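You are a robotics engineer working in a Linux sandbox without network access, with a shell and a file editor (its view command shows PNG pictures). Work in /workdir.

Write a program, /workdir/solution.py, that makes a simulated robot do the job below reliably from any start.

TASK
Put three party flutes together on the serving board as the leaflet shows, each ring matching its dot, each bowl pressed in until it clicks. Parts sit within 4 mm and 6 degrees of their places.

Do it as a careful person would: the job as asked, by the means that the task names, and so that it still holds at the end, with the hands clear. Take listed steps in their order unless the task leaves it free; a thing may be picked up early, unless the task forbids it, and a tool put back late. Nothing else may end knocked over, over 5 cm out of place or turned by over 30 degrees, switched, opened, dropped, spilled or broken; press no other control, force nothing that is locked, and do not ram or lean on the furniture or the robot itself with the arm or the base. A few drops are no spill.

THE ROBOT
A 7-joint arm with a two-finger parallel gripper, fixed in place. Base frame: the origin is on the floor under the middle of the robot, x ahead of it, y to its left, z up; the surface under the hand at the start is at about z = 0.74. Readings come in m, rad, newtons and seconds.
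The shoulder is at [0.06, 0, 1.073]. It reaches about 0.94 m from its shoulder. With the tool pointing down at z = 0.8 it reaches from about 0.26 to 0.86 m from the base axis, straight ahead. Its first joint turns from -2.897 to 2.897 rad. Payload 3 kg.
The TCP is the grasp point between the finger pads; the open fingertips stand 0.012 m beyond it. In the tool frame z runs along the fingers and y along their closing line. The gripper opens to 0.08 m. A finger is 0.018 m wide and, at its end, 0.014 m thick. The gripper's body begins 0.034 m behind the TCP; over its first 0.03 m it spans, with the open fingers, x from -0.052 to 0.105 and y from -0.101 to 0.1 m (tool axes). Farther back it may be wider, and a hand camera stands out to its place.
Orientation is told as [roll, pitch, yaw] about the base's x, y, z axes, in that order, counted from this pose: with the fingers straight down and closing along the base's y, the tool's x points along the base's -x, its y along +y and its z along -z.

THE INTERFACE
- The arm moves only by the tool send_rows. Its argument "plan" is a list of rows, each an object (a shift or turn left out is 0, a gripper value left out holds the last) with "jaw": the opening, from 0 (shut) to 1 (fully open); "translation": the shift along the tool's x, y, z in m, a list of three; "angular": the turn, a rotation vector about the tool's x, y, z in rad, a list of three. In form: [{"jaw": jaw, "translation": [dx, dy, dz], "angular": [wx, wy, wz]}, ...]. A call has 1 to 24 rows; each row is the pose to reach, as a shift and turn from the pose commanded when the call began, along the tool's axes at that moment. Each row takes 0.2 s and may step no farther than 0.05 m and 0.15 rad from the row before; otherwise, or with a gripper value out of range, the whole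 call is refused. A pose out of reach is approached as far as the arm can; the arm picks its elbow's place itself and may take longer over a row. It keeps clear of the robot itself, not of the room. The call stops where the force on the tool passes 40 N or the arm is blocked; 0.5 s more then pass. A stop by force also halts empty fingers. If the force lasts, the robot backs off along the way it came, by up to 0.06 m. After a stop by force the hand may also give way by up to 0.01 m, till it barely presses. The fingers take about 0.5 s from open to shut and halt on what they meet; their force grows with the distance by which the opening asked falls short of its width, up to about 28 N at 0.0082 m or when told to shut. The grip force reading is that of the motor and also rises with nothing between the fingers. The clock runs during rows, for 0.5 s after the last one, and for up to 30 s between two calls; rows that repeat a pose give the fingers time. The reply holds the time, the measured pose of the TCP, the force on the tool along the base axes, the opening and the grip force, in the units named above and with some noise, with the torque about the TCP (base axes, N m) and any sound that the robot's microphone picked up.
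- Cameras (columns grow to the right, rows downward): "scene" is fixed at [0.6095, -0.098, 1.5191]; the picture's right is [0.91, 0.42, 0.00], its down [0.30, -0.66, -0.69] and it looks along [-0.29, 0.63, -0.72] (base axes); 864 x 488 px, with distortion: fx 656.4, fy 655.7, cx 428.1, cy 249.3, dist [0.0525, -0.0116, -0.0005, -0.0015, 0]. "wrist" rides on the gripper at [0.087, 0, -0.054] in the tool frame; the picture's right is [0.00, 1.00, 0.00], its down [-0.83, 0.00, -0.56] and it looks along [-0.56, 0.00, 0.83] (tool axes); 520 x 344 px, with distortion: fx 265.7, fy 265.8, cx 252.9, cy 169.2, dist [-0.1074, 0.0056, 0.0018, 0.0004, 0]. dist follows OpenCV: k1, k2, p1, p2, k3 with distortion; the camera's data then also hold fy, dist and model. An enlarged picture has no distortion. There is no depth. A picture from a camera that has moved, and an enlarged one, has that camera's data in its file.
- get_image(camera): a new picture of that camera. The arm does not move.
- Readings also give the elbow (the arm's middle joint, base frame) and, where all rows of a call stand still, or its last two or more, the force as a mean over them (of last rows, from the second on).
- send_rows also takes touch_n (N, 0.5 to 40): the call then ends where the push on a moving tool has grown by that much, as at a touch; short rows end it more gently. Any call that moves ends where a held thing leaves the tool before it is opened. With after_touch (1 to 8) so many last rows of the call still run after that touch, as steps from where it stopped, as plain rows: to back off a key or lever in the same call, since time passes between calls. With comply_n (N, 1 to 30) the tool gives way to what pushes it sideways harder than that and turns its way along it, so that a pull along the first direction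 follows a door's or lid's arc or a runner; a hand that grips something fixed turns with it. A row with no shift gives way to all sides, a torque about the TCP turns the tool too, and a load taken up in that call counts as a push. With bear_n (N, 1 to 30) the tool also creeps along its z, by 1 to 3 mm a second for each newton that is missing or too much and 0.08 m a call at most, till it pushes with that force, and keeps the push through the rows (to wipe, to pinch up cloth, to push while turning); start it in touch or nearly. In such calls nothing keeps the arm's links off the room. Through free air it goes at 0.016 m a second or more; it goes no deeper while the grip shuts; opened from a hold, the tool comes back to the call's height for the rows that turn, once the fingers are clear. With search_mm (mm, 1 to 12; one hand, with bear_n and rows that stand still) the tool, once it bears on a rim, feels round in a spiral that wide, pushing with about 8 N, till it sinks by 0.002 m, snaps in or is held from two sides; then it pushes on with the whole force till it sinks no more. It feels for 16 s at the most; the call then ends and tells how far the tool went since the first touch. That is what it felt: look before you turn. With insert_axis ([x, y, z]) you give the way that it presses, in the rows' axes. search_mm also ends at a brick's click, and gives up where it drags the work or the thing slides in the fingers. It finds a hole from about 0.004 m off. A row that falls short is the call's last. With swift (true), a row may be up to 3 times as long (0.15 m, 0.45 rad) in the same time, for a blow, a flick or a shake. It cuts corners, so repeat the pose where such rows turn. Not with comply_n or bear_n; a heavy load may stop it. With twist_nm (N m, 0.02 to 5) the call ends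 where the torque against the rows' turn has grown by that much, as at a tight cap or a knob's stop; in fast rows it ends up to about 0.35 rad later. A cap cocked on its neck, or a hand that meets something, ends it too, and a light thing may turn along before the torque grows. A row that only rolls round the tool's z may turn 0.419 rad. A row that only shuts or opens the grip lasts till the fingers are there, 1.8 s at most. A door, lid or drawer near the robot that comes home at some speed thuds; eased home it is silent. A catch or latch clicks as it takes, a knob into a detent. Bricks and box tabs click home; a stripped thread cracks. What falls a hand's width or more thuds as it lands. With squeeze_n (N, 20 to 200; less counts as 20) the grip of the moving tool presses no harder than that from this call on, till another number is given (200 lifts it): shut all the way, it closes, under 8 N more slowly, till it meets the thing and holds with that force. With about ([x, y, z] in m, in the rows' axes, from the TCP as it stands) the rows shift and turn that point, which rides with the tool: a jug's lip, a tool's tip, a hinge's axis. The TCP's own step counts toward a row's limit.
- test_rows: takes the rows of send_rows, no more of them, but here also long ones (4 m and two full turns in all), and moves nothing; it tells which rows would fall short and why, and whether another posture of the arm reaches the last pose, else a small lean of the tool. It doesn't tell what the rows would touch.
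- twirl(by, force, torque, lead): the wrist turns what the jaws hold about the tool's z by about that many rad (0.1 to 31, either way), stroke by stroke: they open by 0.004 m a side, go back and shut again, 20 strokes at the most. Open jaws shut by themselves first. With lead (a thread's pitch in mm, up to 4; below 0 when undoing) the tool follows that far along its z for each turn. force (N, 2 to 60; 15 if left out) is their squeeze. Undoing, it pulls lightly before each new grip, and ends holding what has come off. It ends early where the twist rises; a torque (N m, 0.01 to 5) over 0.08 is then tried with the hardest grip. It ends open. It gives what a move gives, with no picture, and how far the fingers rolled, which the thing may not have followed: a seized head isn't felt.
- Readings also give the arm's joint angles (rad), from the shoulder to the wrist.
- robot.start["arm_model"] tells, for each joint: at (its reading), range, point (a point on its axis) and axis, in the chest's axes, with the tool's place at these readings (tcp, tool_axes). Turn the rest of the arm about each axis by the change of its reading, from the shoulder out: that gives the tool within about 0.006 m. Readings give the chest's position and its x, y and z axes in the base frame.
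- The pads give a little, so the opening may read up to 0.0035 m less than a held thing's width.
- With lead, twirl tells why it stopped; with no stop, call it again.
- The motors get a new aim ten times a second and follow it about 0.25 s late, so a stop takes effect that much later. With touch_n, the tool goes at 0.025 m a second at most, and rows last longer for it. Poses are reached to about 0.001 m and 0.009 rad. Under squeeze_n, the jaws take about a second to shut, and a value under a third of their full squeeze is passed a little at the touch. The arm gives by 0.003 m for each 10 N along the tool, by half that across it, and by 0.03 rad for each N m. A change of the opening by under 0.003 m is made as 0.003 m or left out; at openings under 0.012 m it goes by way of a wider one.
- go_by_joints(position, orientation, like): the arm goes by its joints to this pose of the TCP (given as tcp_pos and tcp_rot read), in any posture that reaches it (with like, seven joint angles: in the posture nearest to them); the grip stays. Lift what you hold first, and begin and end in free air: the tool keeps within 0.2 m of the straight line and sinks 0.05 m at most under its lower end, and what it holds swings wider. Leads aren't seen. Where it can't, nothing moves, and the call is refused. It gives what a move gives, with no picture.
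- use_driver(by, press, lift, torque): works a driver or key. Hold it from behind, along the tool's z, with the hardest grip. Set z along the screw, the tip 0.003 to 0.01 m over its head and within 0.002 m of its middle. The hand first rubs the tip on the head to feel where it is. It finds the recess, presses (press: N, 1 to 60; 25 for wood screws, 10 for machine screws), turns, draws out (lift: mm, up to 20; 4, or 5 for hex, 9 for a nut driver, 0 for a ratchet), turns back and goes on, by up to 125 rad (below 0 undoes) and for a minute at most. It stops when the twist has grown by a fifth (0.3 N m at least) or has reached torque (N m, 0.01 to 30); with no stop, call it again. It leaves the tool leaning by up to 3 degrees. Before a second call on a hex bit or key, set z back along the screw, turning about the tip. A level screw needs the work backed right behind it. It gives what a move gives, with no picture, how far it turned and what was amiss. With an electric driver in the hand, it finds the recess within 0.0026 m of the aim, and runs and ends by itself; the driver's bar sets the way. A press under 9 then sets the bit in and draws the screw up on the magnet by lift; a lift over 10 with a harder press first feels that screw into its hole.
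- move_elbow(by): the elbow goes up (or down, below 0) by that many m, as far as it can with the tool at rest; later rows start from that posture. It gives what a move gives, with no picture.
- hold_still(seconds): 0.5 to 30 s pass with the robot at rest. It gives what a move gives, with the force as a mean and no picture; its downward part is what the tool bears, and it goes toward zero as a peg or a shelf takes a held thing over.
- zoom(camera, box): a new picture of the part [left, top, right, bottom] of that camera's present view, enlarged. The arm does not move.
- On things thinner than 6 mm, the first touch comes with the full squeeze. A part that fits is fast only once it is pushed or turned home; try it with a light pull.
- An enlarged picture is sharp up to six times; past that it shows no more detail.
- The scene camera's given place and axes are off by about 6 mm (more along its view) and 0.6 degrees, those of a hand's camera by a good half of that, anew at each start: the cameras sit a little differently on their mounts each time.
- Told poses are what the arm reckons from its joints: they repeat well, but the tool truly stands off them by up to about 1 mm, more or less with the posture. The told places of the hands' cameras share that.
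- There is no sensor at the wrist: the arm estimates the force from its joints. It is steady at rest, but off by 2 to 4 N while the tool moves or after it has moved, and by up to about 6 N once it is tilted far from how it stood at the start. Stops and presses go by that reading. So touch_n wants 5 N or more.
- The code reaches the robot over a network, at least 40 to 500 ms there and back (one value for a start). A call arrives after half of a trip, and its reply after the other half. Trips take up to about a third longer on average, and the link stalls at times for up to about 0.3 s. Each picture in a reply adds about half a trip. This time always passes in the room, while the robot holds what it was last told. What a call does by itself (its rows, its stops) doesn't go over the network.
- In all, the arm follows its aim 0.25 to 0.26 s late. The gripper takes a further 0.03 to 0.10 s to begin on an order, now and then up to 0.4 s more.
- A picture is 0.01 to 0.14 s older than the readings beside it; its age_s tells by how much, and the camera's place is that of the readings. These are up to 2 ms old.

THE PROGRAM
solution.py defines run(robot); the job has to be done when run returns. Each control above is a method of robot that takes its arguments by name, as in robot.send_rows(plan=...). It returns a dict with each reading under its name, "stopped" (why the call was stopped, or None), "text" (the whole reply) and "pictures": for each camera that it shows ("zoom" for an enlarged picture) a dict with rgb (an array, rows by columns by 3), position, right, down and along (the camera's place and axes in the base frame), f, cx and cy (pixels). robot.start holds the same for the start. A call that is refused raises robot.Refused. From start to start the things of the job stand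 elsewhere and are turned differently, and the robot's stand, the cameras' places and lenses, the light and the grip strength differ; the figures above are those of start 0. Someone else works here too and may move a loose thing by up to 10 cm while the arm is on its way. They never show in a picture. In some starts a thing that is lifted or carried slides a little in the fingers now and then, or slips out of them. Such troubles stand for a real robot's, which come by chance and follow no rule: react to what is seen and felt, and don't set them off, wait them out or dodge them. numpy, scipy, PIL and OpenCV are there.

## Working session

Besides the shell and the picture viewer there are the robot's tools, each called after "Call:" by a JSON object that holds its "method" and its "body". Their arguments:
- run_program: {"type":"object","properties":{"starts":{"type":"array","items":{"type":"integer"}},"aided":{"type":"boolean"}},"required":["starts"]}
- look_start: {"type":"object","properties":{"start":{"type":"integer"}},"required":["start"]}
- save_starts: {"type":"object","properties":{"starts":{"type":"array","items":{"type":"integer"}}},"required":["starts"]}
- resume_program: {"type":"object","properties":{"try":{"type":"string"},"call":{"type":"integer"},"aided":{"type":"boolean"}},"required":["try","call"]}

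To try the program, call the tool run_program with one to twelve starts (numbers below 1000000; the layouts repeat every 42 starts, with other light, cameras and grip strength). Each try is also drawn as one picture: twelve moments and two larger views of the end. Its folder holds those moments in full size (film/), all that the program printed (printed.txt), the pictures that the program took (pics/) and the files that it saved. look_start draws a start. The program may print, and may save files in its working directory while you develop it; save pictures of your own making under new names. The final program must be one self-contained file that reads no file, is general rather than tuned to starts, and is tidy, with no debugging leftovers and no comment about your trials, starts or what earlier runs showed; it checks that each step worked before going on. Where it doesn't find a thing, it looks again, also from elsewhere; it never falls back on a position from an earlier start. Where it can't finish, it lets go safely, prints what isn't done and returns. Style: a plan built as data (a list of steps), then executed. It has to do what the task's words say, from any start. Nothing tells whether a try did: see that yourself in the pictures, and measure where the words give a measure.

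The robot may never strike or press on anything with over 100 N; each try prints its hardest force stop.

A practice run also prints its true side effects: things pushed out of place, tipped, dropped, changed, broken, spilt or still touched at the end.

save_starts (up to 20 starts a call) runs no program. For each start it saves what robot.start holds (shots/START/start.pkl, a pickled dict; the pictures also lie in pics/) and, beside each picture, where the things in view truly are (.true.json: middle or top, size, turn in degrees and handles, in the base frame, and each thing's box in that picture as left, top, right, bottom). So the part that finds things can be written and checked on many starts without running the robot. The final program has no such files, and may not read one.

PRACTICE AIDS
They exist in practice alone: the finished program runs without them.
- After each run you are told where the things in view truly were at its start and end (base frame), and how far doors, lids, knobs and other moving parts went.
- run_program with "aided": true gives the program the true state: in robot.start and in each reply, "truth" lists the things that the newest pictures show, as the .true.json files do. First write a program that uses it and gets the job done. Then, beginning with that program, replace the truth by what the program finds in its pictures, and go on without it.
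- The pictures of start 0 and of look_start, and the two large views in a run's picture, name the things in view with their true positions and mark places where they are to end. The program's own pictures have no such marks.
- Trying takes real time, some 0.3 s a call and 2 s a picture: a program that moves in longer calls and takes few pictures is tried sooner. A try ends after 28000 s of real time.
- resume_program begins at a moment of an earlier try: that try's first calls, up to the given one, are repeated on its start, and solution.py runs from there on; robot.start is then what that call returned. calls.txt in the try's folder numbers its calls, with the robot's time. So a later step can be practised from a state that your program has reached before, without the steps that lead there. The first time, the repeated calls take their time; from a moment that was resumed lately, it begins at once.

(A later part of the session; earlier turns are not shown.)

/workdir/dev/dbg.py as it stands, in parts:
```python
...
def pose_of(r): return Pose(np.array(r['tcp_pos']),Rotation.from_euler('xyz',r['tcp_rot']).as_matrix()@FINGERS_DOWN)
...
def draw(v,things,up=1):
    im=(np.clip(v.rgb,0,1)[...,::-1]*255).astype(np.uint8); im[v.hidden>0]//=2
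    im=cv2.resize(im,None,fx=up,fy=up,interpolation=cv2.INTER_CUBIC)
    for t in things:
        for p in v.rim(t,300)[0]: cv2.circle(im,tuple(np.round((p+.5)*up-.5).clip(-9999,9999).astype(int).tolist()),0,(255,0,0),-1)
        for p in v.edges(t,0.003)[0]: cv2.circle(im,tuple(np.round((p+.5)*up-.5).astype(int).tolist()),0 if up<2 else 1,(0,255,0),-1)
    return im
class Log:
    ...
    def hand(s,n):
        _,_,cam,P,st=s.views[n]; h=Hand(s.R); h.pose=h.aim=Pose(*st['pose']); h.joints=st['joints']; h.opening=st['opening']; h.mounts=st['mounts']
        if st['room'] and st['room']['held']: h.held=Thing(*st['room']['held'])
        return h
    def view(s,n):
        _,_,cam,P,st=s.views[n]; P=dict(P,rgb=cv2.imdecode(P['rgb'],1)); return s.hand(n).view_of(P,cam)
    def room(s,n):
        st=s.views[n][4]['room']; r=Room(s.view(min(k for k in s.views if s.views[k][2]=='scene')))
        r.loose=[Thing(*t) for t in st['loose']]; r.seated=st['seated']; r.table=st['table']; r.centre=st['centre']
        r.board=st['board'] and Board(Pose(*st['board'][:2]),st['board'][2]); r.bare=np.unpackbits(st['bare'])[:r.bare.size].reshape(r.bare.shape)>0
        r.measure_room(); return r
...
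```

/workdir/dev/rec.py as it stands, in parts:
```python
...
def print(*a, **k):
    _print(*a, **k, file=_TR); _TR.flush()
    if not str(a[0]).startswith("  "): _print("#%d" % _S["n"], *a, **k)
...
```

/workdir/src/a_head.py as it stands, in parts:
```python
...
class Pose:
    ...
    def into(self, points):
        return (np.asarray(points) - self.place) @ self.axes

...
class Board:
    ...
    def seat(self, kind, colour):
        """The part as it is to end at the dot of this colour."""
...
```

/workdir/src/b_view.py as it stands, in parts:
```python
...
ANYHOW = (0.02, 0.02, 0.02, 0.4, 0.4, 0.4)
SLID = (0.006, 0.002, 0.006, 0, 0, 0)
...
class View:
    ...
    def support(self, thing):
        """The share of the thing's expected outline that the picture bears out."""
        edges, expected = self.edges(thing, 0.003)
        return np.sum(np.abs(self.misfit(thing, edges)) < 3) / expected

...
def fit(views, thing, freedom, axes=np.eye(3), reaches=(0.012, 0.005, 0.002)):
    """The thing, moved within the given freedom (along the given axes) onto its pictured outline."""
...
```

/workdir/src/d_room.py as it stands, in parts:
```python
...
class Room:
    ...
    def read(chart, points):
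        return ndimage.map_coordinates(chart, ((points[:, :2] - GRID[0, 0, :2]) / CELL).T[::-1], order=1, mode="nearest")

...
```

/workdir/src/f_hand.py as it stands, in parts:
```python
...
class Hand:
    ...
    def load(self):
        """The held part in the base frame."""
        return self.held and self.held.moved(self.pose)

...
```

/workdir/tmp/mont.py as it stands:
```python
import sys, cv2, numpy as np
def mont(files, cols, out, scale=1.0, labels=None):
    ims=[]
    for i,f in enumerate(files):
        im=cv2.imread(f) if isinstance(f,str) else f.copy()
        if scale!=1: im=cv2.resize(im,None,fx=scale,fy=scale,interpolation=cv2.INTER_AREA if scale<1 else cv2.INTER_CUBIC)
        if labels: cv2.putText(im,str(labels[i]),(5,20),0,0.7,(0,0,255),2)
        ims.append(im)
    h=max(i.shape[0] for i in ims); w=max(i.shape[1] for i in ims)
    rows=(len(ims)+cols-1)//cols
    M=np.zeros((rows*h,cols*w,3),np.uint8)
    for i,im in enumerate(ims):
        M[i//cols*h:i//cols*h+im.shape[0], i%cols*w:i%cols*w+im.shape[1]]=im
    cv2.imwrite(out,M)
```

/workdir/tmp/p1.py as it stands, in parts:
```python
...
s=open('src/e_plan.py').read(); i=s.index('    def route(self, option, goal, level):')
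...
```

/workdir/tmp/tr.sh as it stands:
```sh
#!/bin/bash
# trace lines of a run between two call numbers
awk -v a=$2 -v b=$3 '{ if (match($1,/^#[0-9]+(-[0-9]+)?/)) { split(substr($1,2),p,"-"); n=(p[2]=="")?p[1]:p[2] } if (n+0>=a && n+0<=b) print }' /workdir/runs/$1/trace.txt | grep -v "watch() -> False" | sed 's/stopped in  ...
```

```bash
cd /workdir && tmp/tr.sh 014_start30 320 412 150 | grep -E "check_grip|lower|carry|press"; cat > tmp/t5.py <<'EOF'
exec(open('dev/dbg.py').read())
L=Log('014_start30'); ims=[]
for n in (280,302,316,459,500):
    v=L.view(n); h=L.hand(n); nx=min(k for k in L.views if k>n+1)
    ims+=[draw(v,[h.load],2)[:,300:860]]
v=L.view(max(k for k in L.views if k<452)); ims+=[draw(v,L.room(max(k for k in L.views if k<452)).loose,2)[:,300:860]]
mont(ims,3,'tmp/m1.png')
EOF
python3 tmp/t5.py
```

```text
#325-327 t=489 cpu=0.1 check_grip() -> None bowl/pink@[-0.0582  0.0002 -0.0075]^[ 0.995 -0.     0.096]
#320-331 t=494 cpu=0.7 carry(bowl/pink@[0.4461 0.0507 0.9231]^[-0. -0. -1.], 0.0160) -> True q=[ 0.02  0.68  0.51  2.03 -0.86  2.03 -3.28]
#331-332 t=496 cpu=0.0 lower(bowl/pink@[0.4461 0.0507 0.9231]^[-0. -0. -1.], 0.0010) -> 0.0133 [-2.2  0.7  3.8]
#338-340 t=502 cpu=0.1 check_grip() -> None bowl/pink@[-0.0577  0.     -0.0074]^[ 0.995 -0.     0.096]
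#333-341 t=504 cpu=0.7 carry(bowl/pink@[0.4451 0.0484 0.9231]^[-0. -0. -1.], 0.0160) -> True q=[ 0.02  0.68  0.5   2.03 -0.86  2.04 -3.28]
#341-342 t=505 cpu=0.0 lower(bowl/pink@[0.4461 0.0507 0.9231]^[-0. -0. -1.], 0.0010) -> 0.0125 [-2.9  0.3  4.1]
#348-350 t=512 cpu=0.1 check_grip() -> None bowl/pink@[-0.0587 -0.     -0.008 ]^[ 0.995 -0.     0.096]
#343-351 t=514 cpu=0.7 carry(bowl/pink@[0.4471 0.053  0.9231]^[-0. -0. -1.], 0.0160) -> True q=[ 0.04  0.66  0.52  2.09 -0.94  2.   -3.31]
#351-352 t=515 cpu=0.0 lower(bowl/pink@[0.4461 0.0507 0.9231]^[-0. -0. -1.], 0.0010) -> 0.0139 [-2.1  0.4  6. ]
#358-360 t=521 cpu=0.1 check_grip() -> None bowl/pink@[-0.0586 -0.0003 -0.0083]^[ 0.995 -0.     0.096]
#353-361 t=524 cpu=0.7 carry(bowl/pink@[0.4485 0.05   0.9231]^[-0. -0. -1.], 0.0160) -> True q=[ 0.04  0.65  0.52  2.1  -0.95  1.99 -3.31]
#361-362 t=525 cpu=0.0 lower(bowl/pink@[0.4461 0.0507 0.9231]^[-0. -0. -1.], 0.0010) -> 0.0136 [-3.6 -0.4  3.5]
#368-370 t=531 cpu=0.1 check_grip() -> None bowl/pink@[-0.0577 -0.0001 -0.0097]^[ 0.995 -0.     0.096]
#363-374 t=536 cpu=0.8 carry(bowl/pink@[0.4437 0.0514 0.9231]^[-0. -0. -1.], 0.0160) -> True q=[ 0.03  0.68  0.49  2.03 -0.85  2.03 -3.28]
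#374-375 t=538 cpu=0.0 lower(bowl/pink@[0.4461 0.0507 0.9231]^[-0. -0. -1.], 0.0010) -> 0.0130 [-3.7 -2.3  2.1]
#381-383 t=544 cpu=0.1 check_grip() -> None bowl/pink@[-0.0576 -0.0001 -0.0098]^[ 0.995 -0.     0.096]
#376-385 t=547 cpu=0.8 carry(bowl/pink@[0.4442 0.0461 0.9231]^[-0. -0. -1.], 0.0160) -> True q=[ 0.03  0.64  0.51  2.12 -0.94  1.98 -3.31]
#385-386 t=549 cpu=0.0 lower(bowl/pink@[0.4461 0.0507 0.9231]^[-0. -0. -1.], 0.0010) -> 0.0036 [-2.7 -0.5  4.9]
#386-394 t=556 cpu=0.0 press(0.0056) -> False [-1.6  0.8  8.1]
#405-411 t=580 cpu=0.0 press(0.0080) -> True [-0.4 -0.4  4.1]
#397-412 t=581 cpu=0.2 press_home(teal) -> None 
```

View /workdir/tmp/m1.png

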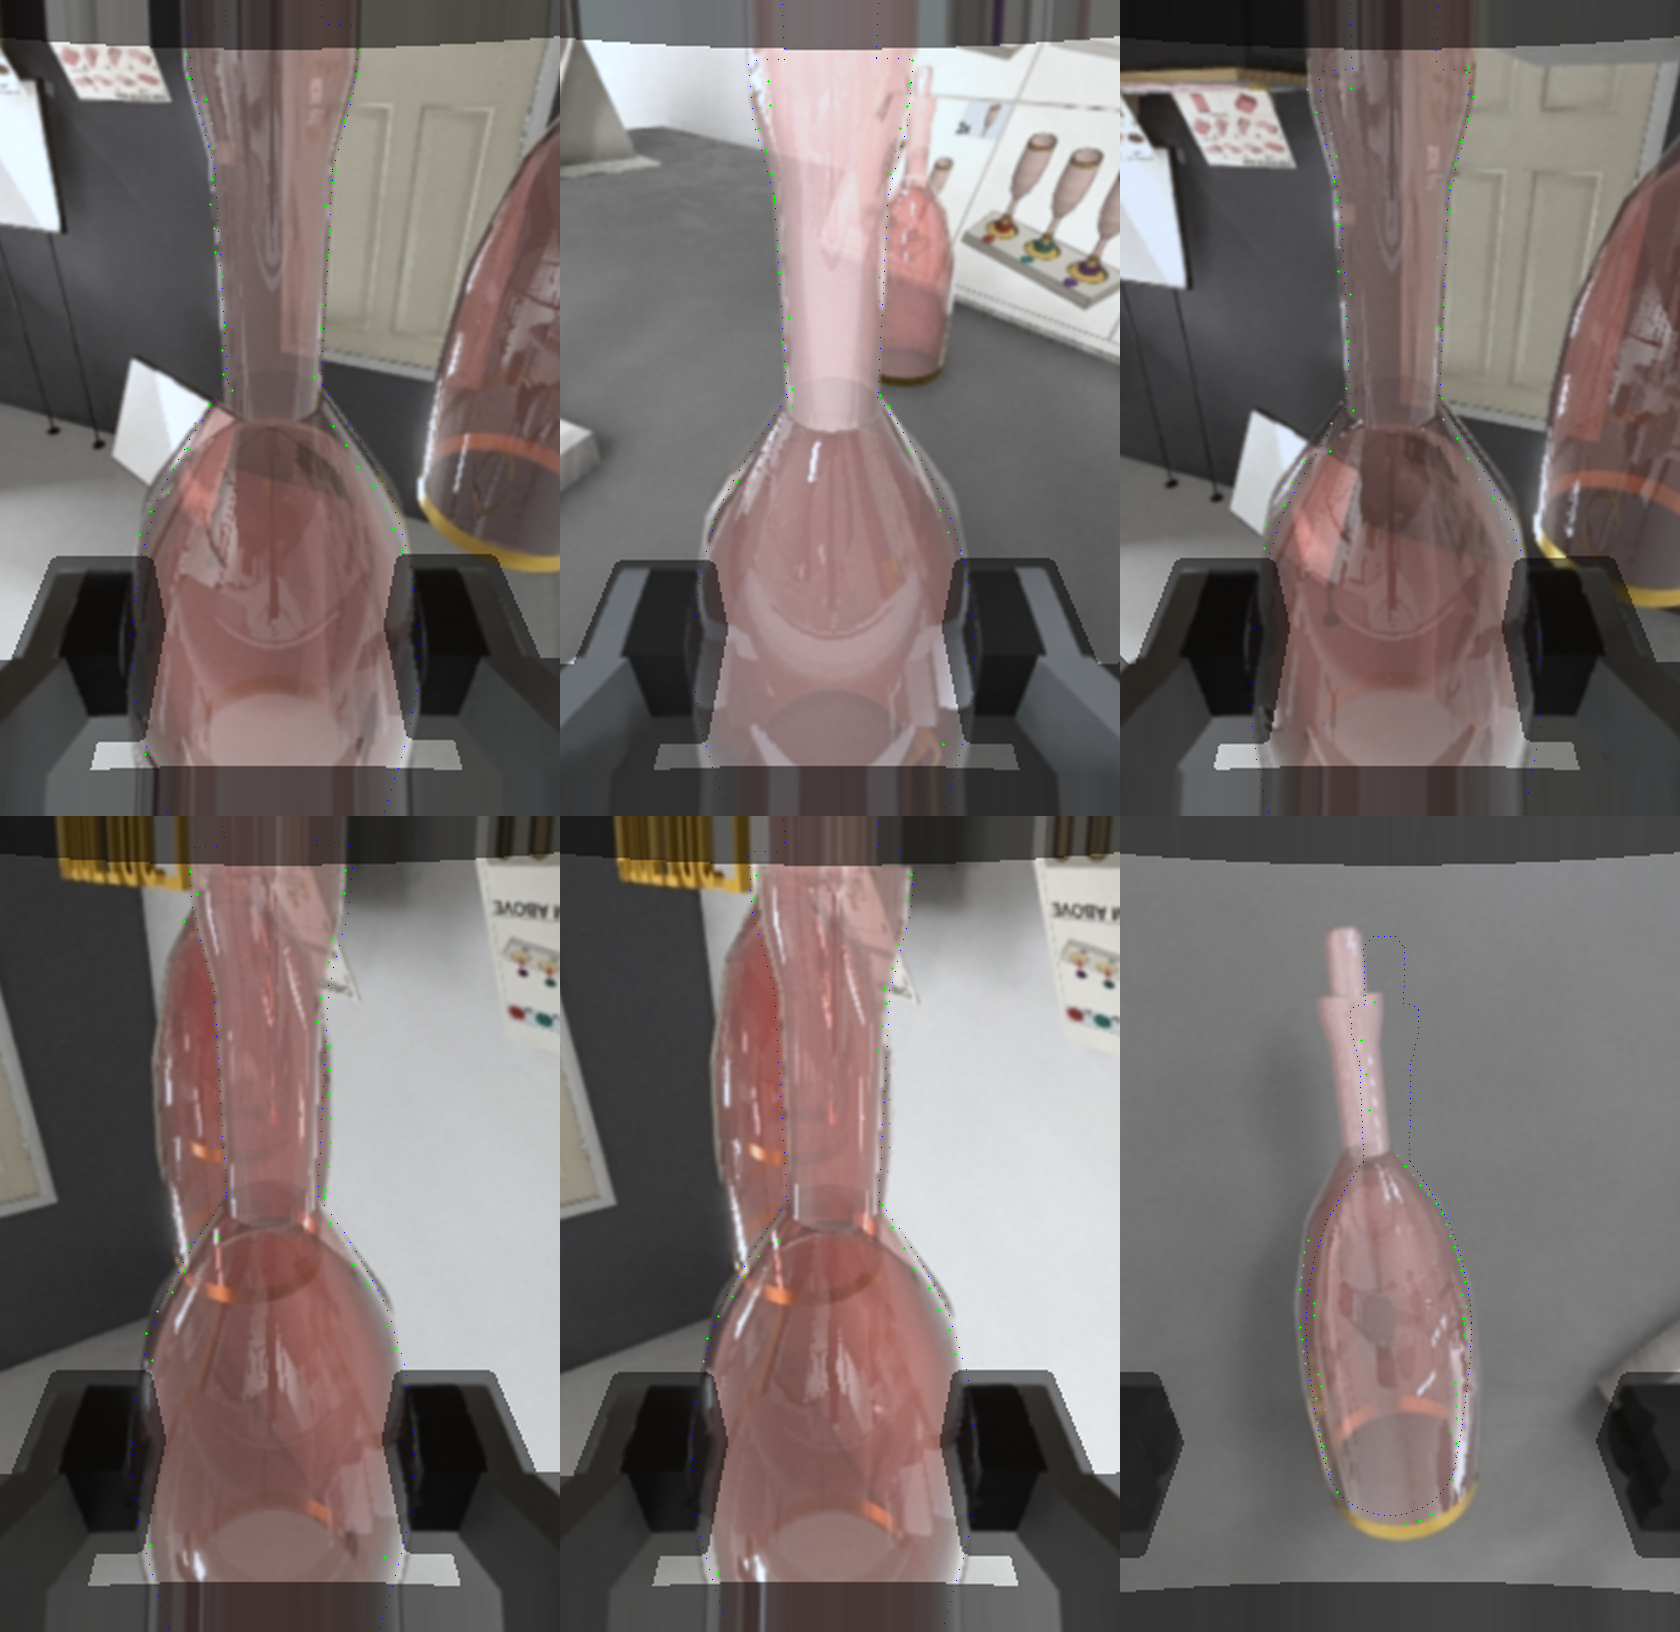

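```bash
cd /workdir && cat > tmp/t5.py <<'EOF'
exec(open('dev/dbg.py').read())
L=Log('014_start33'); ims=[]
v=L.view(159); h=L.hand(159); print(h.held, v.focal); s=fit([v],h.load,SLID,h.pose.axes); print(v.support(s),v.support(h.load))
ims+=[draw(v,[h.load],3)[300:950,550:1200],draw(v,[s],3)[300:950,550:1200]]
L=Log('014_start27'); v=L.view(121); r=L.room(121); seat=r.board.seat('foot','purple'); s=fit([v],seat,ANYHOW); print(s.base-seat.base,s.axis,v.support(s))
ims+=[draw(v,[s],3)[200:850,550:1200]]
print(L.view(228).rgb.shape,L.view(228).focal)
mont(ims,3,'tmp/m1.png')
L=Log('014_start16')
for n in (190,191,193,194): print(np.array(L.calls[n][3]['like']).round(2),np.array(L.calls[n][4]['joint angles']).round(2))
print(sorted(round(pickle.load(open(f,'rb'))['pictures']['wrist']['f']) for f in glob.glob('shots/*/start.pkl')))
EOF
python3 tmp/t5.py; head -c 700 shots/5/pics/*scene.true.json; tmp/tr.sh 014_start27 105 125 | head -12
```

```text
Thing(kind='ring', colour='red', base=array([0.0032, 0.    , 0.0152]), axis=array([-0.2474,  0.    , -0.9689])) 265.7
0.8484848484848485 0.5444444444444444
[ 0.0021 -0.001   0.0062] [-0.0448 -0.0021  0.999 ] 0.7904761904761904
(347, 520, 3) 427.2
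[ 0.15  0.01 -0.5   2.36  0.25  1.75 -0.44] [-0.2   0.01 -0.15  2.36  0.25  1.75 -0.43]
[ 0.63 -0.01 -0.76  2.37 -0.27  1.72 -1.08] [-0.09 -0.   -0.04  2.36 -0.27  1.72 -1.07]
[ 0.5  -0.   -0.42  2.38 -0.71  1.64 -1.72] [ 0.02 -0.    0.06  2.38 -0.71  1.64 -1.72]
[ 1.12  0.01 -0.84  2.44 -1.19  1.48 -2.35] [ 0.12  0.01  0.16  2.44 -1.19  1.49 -2.35]
[266, 266, 266, 266, 266, 266, 266, 266, 266, 266, 266, 266, 266, 266, 266, 266, 266, 266, 266, 266, 266, 266, 266, 266, 266, 266, 266, 266, 266, 266, 266, 266, 266, 266, 266, 266, 266, 266, 266, 266, 266, 266]
{"time_s": 0.0, "things": [{"name": "serving board", "centre": [0.42, 0.26, 0.749], "size": [0.27, 0.104, 0.018], "yaw": 77.0, "tilt": 0, "foot_top_z": [0.74, 0.758], "box": [327, 176, 404, 280]}, {"name": "flute foot", "centre": [0.754, 0.318, 0.756], "size": [0.057, 0.057, 0.032], "yaw": 87.0, "tilt": 0, "foot_top_z": [0.74, 0.772], "box": [470, 149, 494, 170]}, {"name": "red marker ring", "centre": [0.444, -0.275, 0.745], "size": [0.031, 0.031, 0.011], "yaw": 173.0, "tilt": 0, "foot_top_z": [0.74, 0.751], "box": [519, 425, 542, 448]}, {"name": "flute foot", "centre": [0.674, 0.201, 0.756], "size": [0.057, 0.057, 0.032], "yaw": 16.0, "tilt": 0, "foot_top_z": [0.74, 0.772], "box": [468, 190#95-105 t=147 cpu=0.3 carry(foot/gold@[0.4504 0.4647 0.7518]^[0. 0. 1.], 0.0100) -> True q=[ 0.53  0.71  0.32  1.83 -0.04  0.8  -2.32]
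#106 stop=row 4: TOUCH heard=None F=[0.2, -1.1, -0.2]
#105-106 t=148 cpu=0.0 lower(foot/gold@[0.4504 0.4647 0.7518]^[0. 0. 1.], 0.0010) -> 0.0053 [ 0.2 -1.1 -0.2]
#107-107 t=149 cpu=0.1 plan([48]) -> Route(joints=False n=1 z=[-0.25 -0.   -0.97]) 
#112-113 t=153 cpu=0.0 check_grip() -> None foot/gold@[0.0049 0.0005 0.0242]^[-0.247 -0.    -0.969]
#107-117 t=158 cpu=0.3 carry(foot/gold@[0.4479 0.4647 0.7518]^[0. 0. 1.], 0.0100) -> True q=[ 0.52  0.72  0.33  1.84 -0.05  0.8  -2.3 ]
#117-118 t=159 cpu=0.0 lower(foot/gold@[0.4504 0.4647 0.7518]^[0. 0. 1.], 0.0010) -> -0.0004 [ 0.7 -0.7  2. ]
#121-121 t=162 cpu=0.1 sits(view, ('foot', 'purple')) -> None 
#70-121 t=162 fit_part(foot, purple) RAISED
put the foot at the purple dot: the foot was not seen in its place
#121-121 t=162 cpu=0.1 plan([100]) -> Route(joints=False n=32 z=[-0.19 -0.26 -0.95]) 
```

View /workdir/tmp/m1.png

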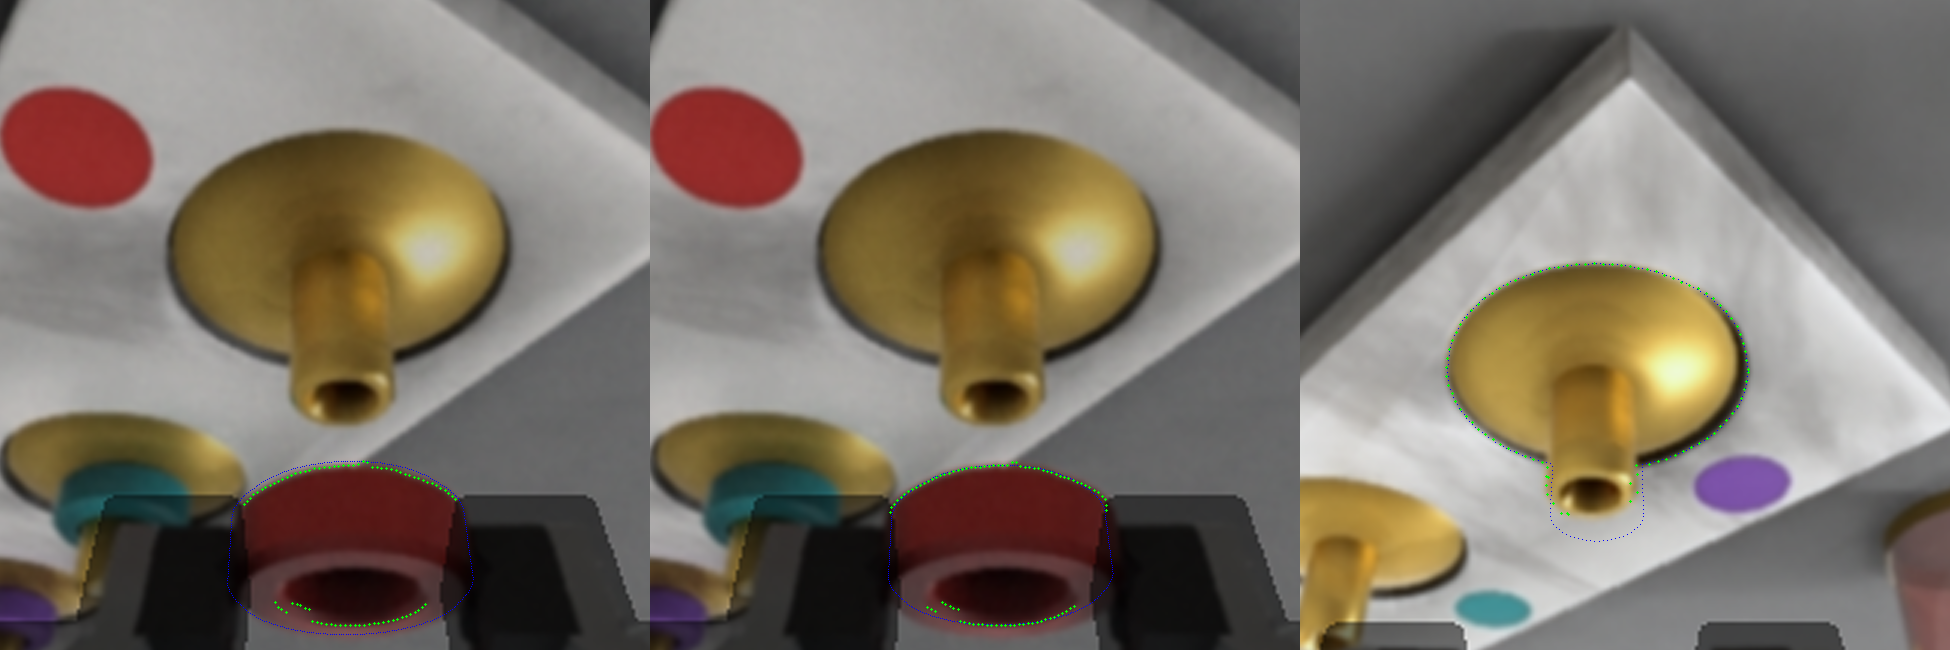

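```bash
cd /workdir && cat > tmp/t6.py <<'EOF'
exec(open('dev/dbg.py').read())
A=[]
for s in range(42):
    r=pickle.load(open(f'shots/{s}/start.pkl','rb')); p=pose_of(r); P=r['pictures']['wrist']
    A.append(np.r_[p.into(P['position']),np.array(P['along'])@p.axes,P['cx'],P['cy']])
A=np.array(A); print(A.min(0),A.max(0),A.mean(0),A.std(0),A[30],A[27],sep='\n')
EOF
python3 tmp/t6.py; grep -h calibrate_wrist runs/014_*/trace.txt | cut -c1-170
```

```text
[  0.0856  -0.0008  -0.0538  -0.564   -0.0022   0.8258 252.9    169.2   ]
[  0.0873   0.0009  -0.0527  -0.5599   0.0021   0.8286 252.9    169.2   ]
[  0.0865   0.      -0.0534  -0.5623   0.0003   0.8269 252.9    169.2   ]
[0.0004 0.0005 0.0002 0.0008 0.001  0.0005 0.     0.    ]
[  0.087    0.0003  -0.0534  -0.5626   0.0006   0.8267 252.9    169.2   ]
[  0.0861  -0.0003  -0.0535  -0.5625  -0.0003   0.8268 252.9    169.2   ]
   #19-34 t=67 cpu=1.8 calibrate_wrist() -> None [ 0.0018 -0.0006 -0.0088 -0.0026  0.0094 -0.0124] board [0.5801 0.1312 0.7582] 101.52 ('red', 'teal', 'purple')
   #9-23 t=46 cpu=1.7 calibrate_wrist() -> None [ 0.0002  0.0003 -0.0008  0.0002 -0.0008 -0.0204] board [0.3357 0.4053 0.7582] 69.68 ('red', 'teal', 'purple')
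   #9-23 t=42 cpu=1.7 calibrate_wrist() -> None [ 0.0025 -0.0013 -0.0022 -0.0014  0.0005 -0.0028] board [0.3817 0.5207 0.7578] -45.98 ('red', 'teal', 'purple')
   #9-24 t=44 cpu=1.6 calibrate_wrist() -> None [ 0.0002  0.      0.0078 -0.0023 -0.0029  0.005 ] board [0.4556 0.0551 0.7571] 114.91 ('red', 'teal', 'purple')
   #9-23 t=45 cpu=1.7 calibrate_wrist() -> None [-0.0055  0.0008 -0.0042 -0.0066 -0.0005 -0.0006] board [0.6015 0.1048 0.7583] 93.08 ('red', 'teal', 'purple')
   #13-27 t=55 cpu=1.7 calibrate_wrist() -> None [ 0.0015 -0.0016 -0.0006 -0.0058  0.0057 -0.0077] board [0.3807 0.433  0.7575] 93.16 ('red', 'teal', 'purple')
```

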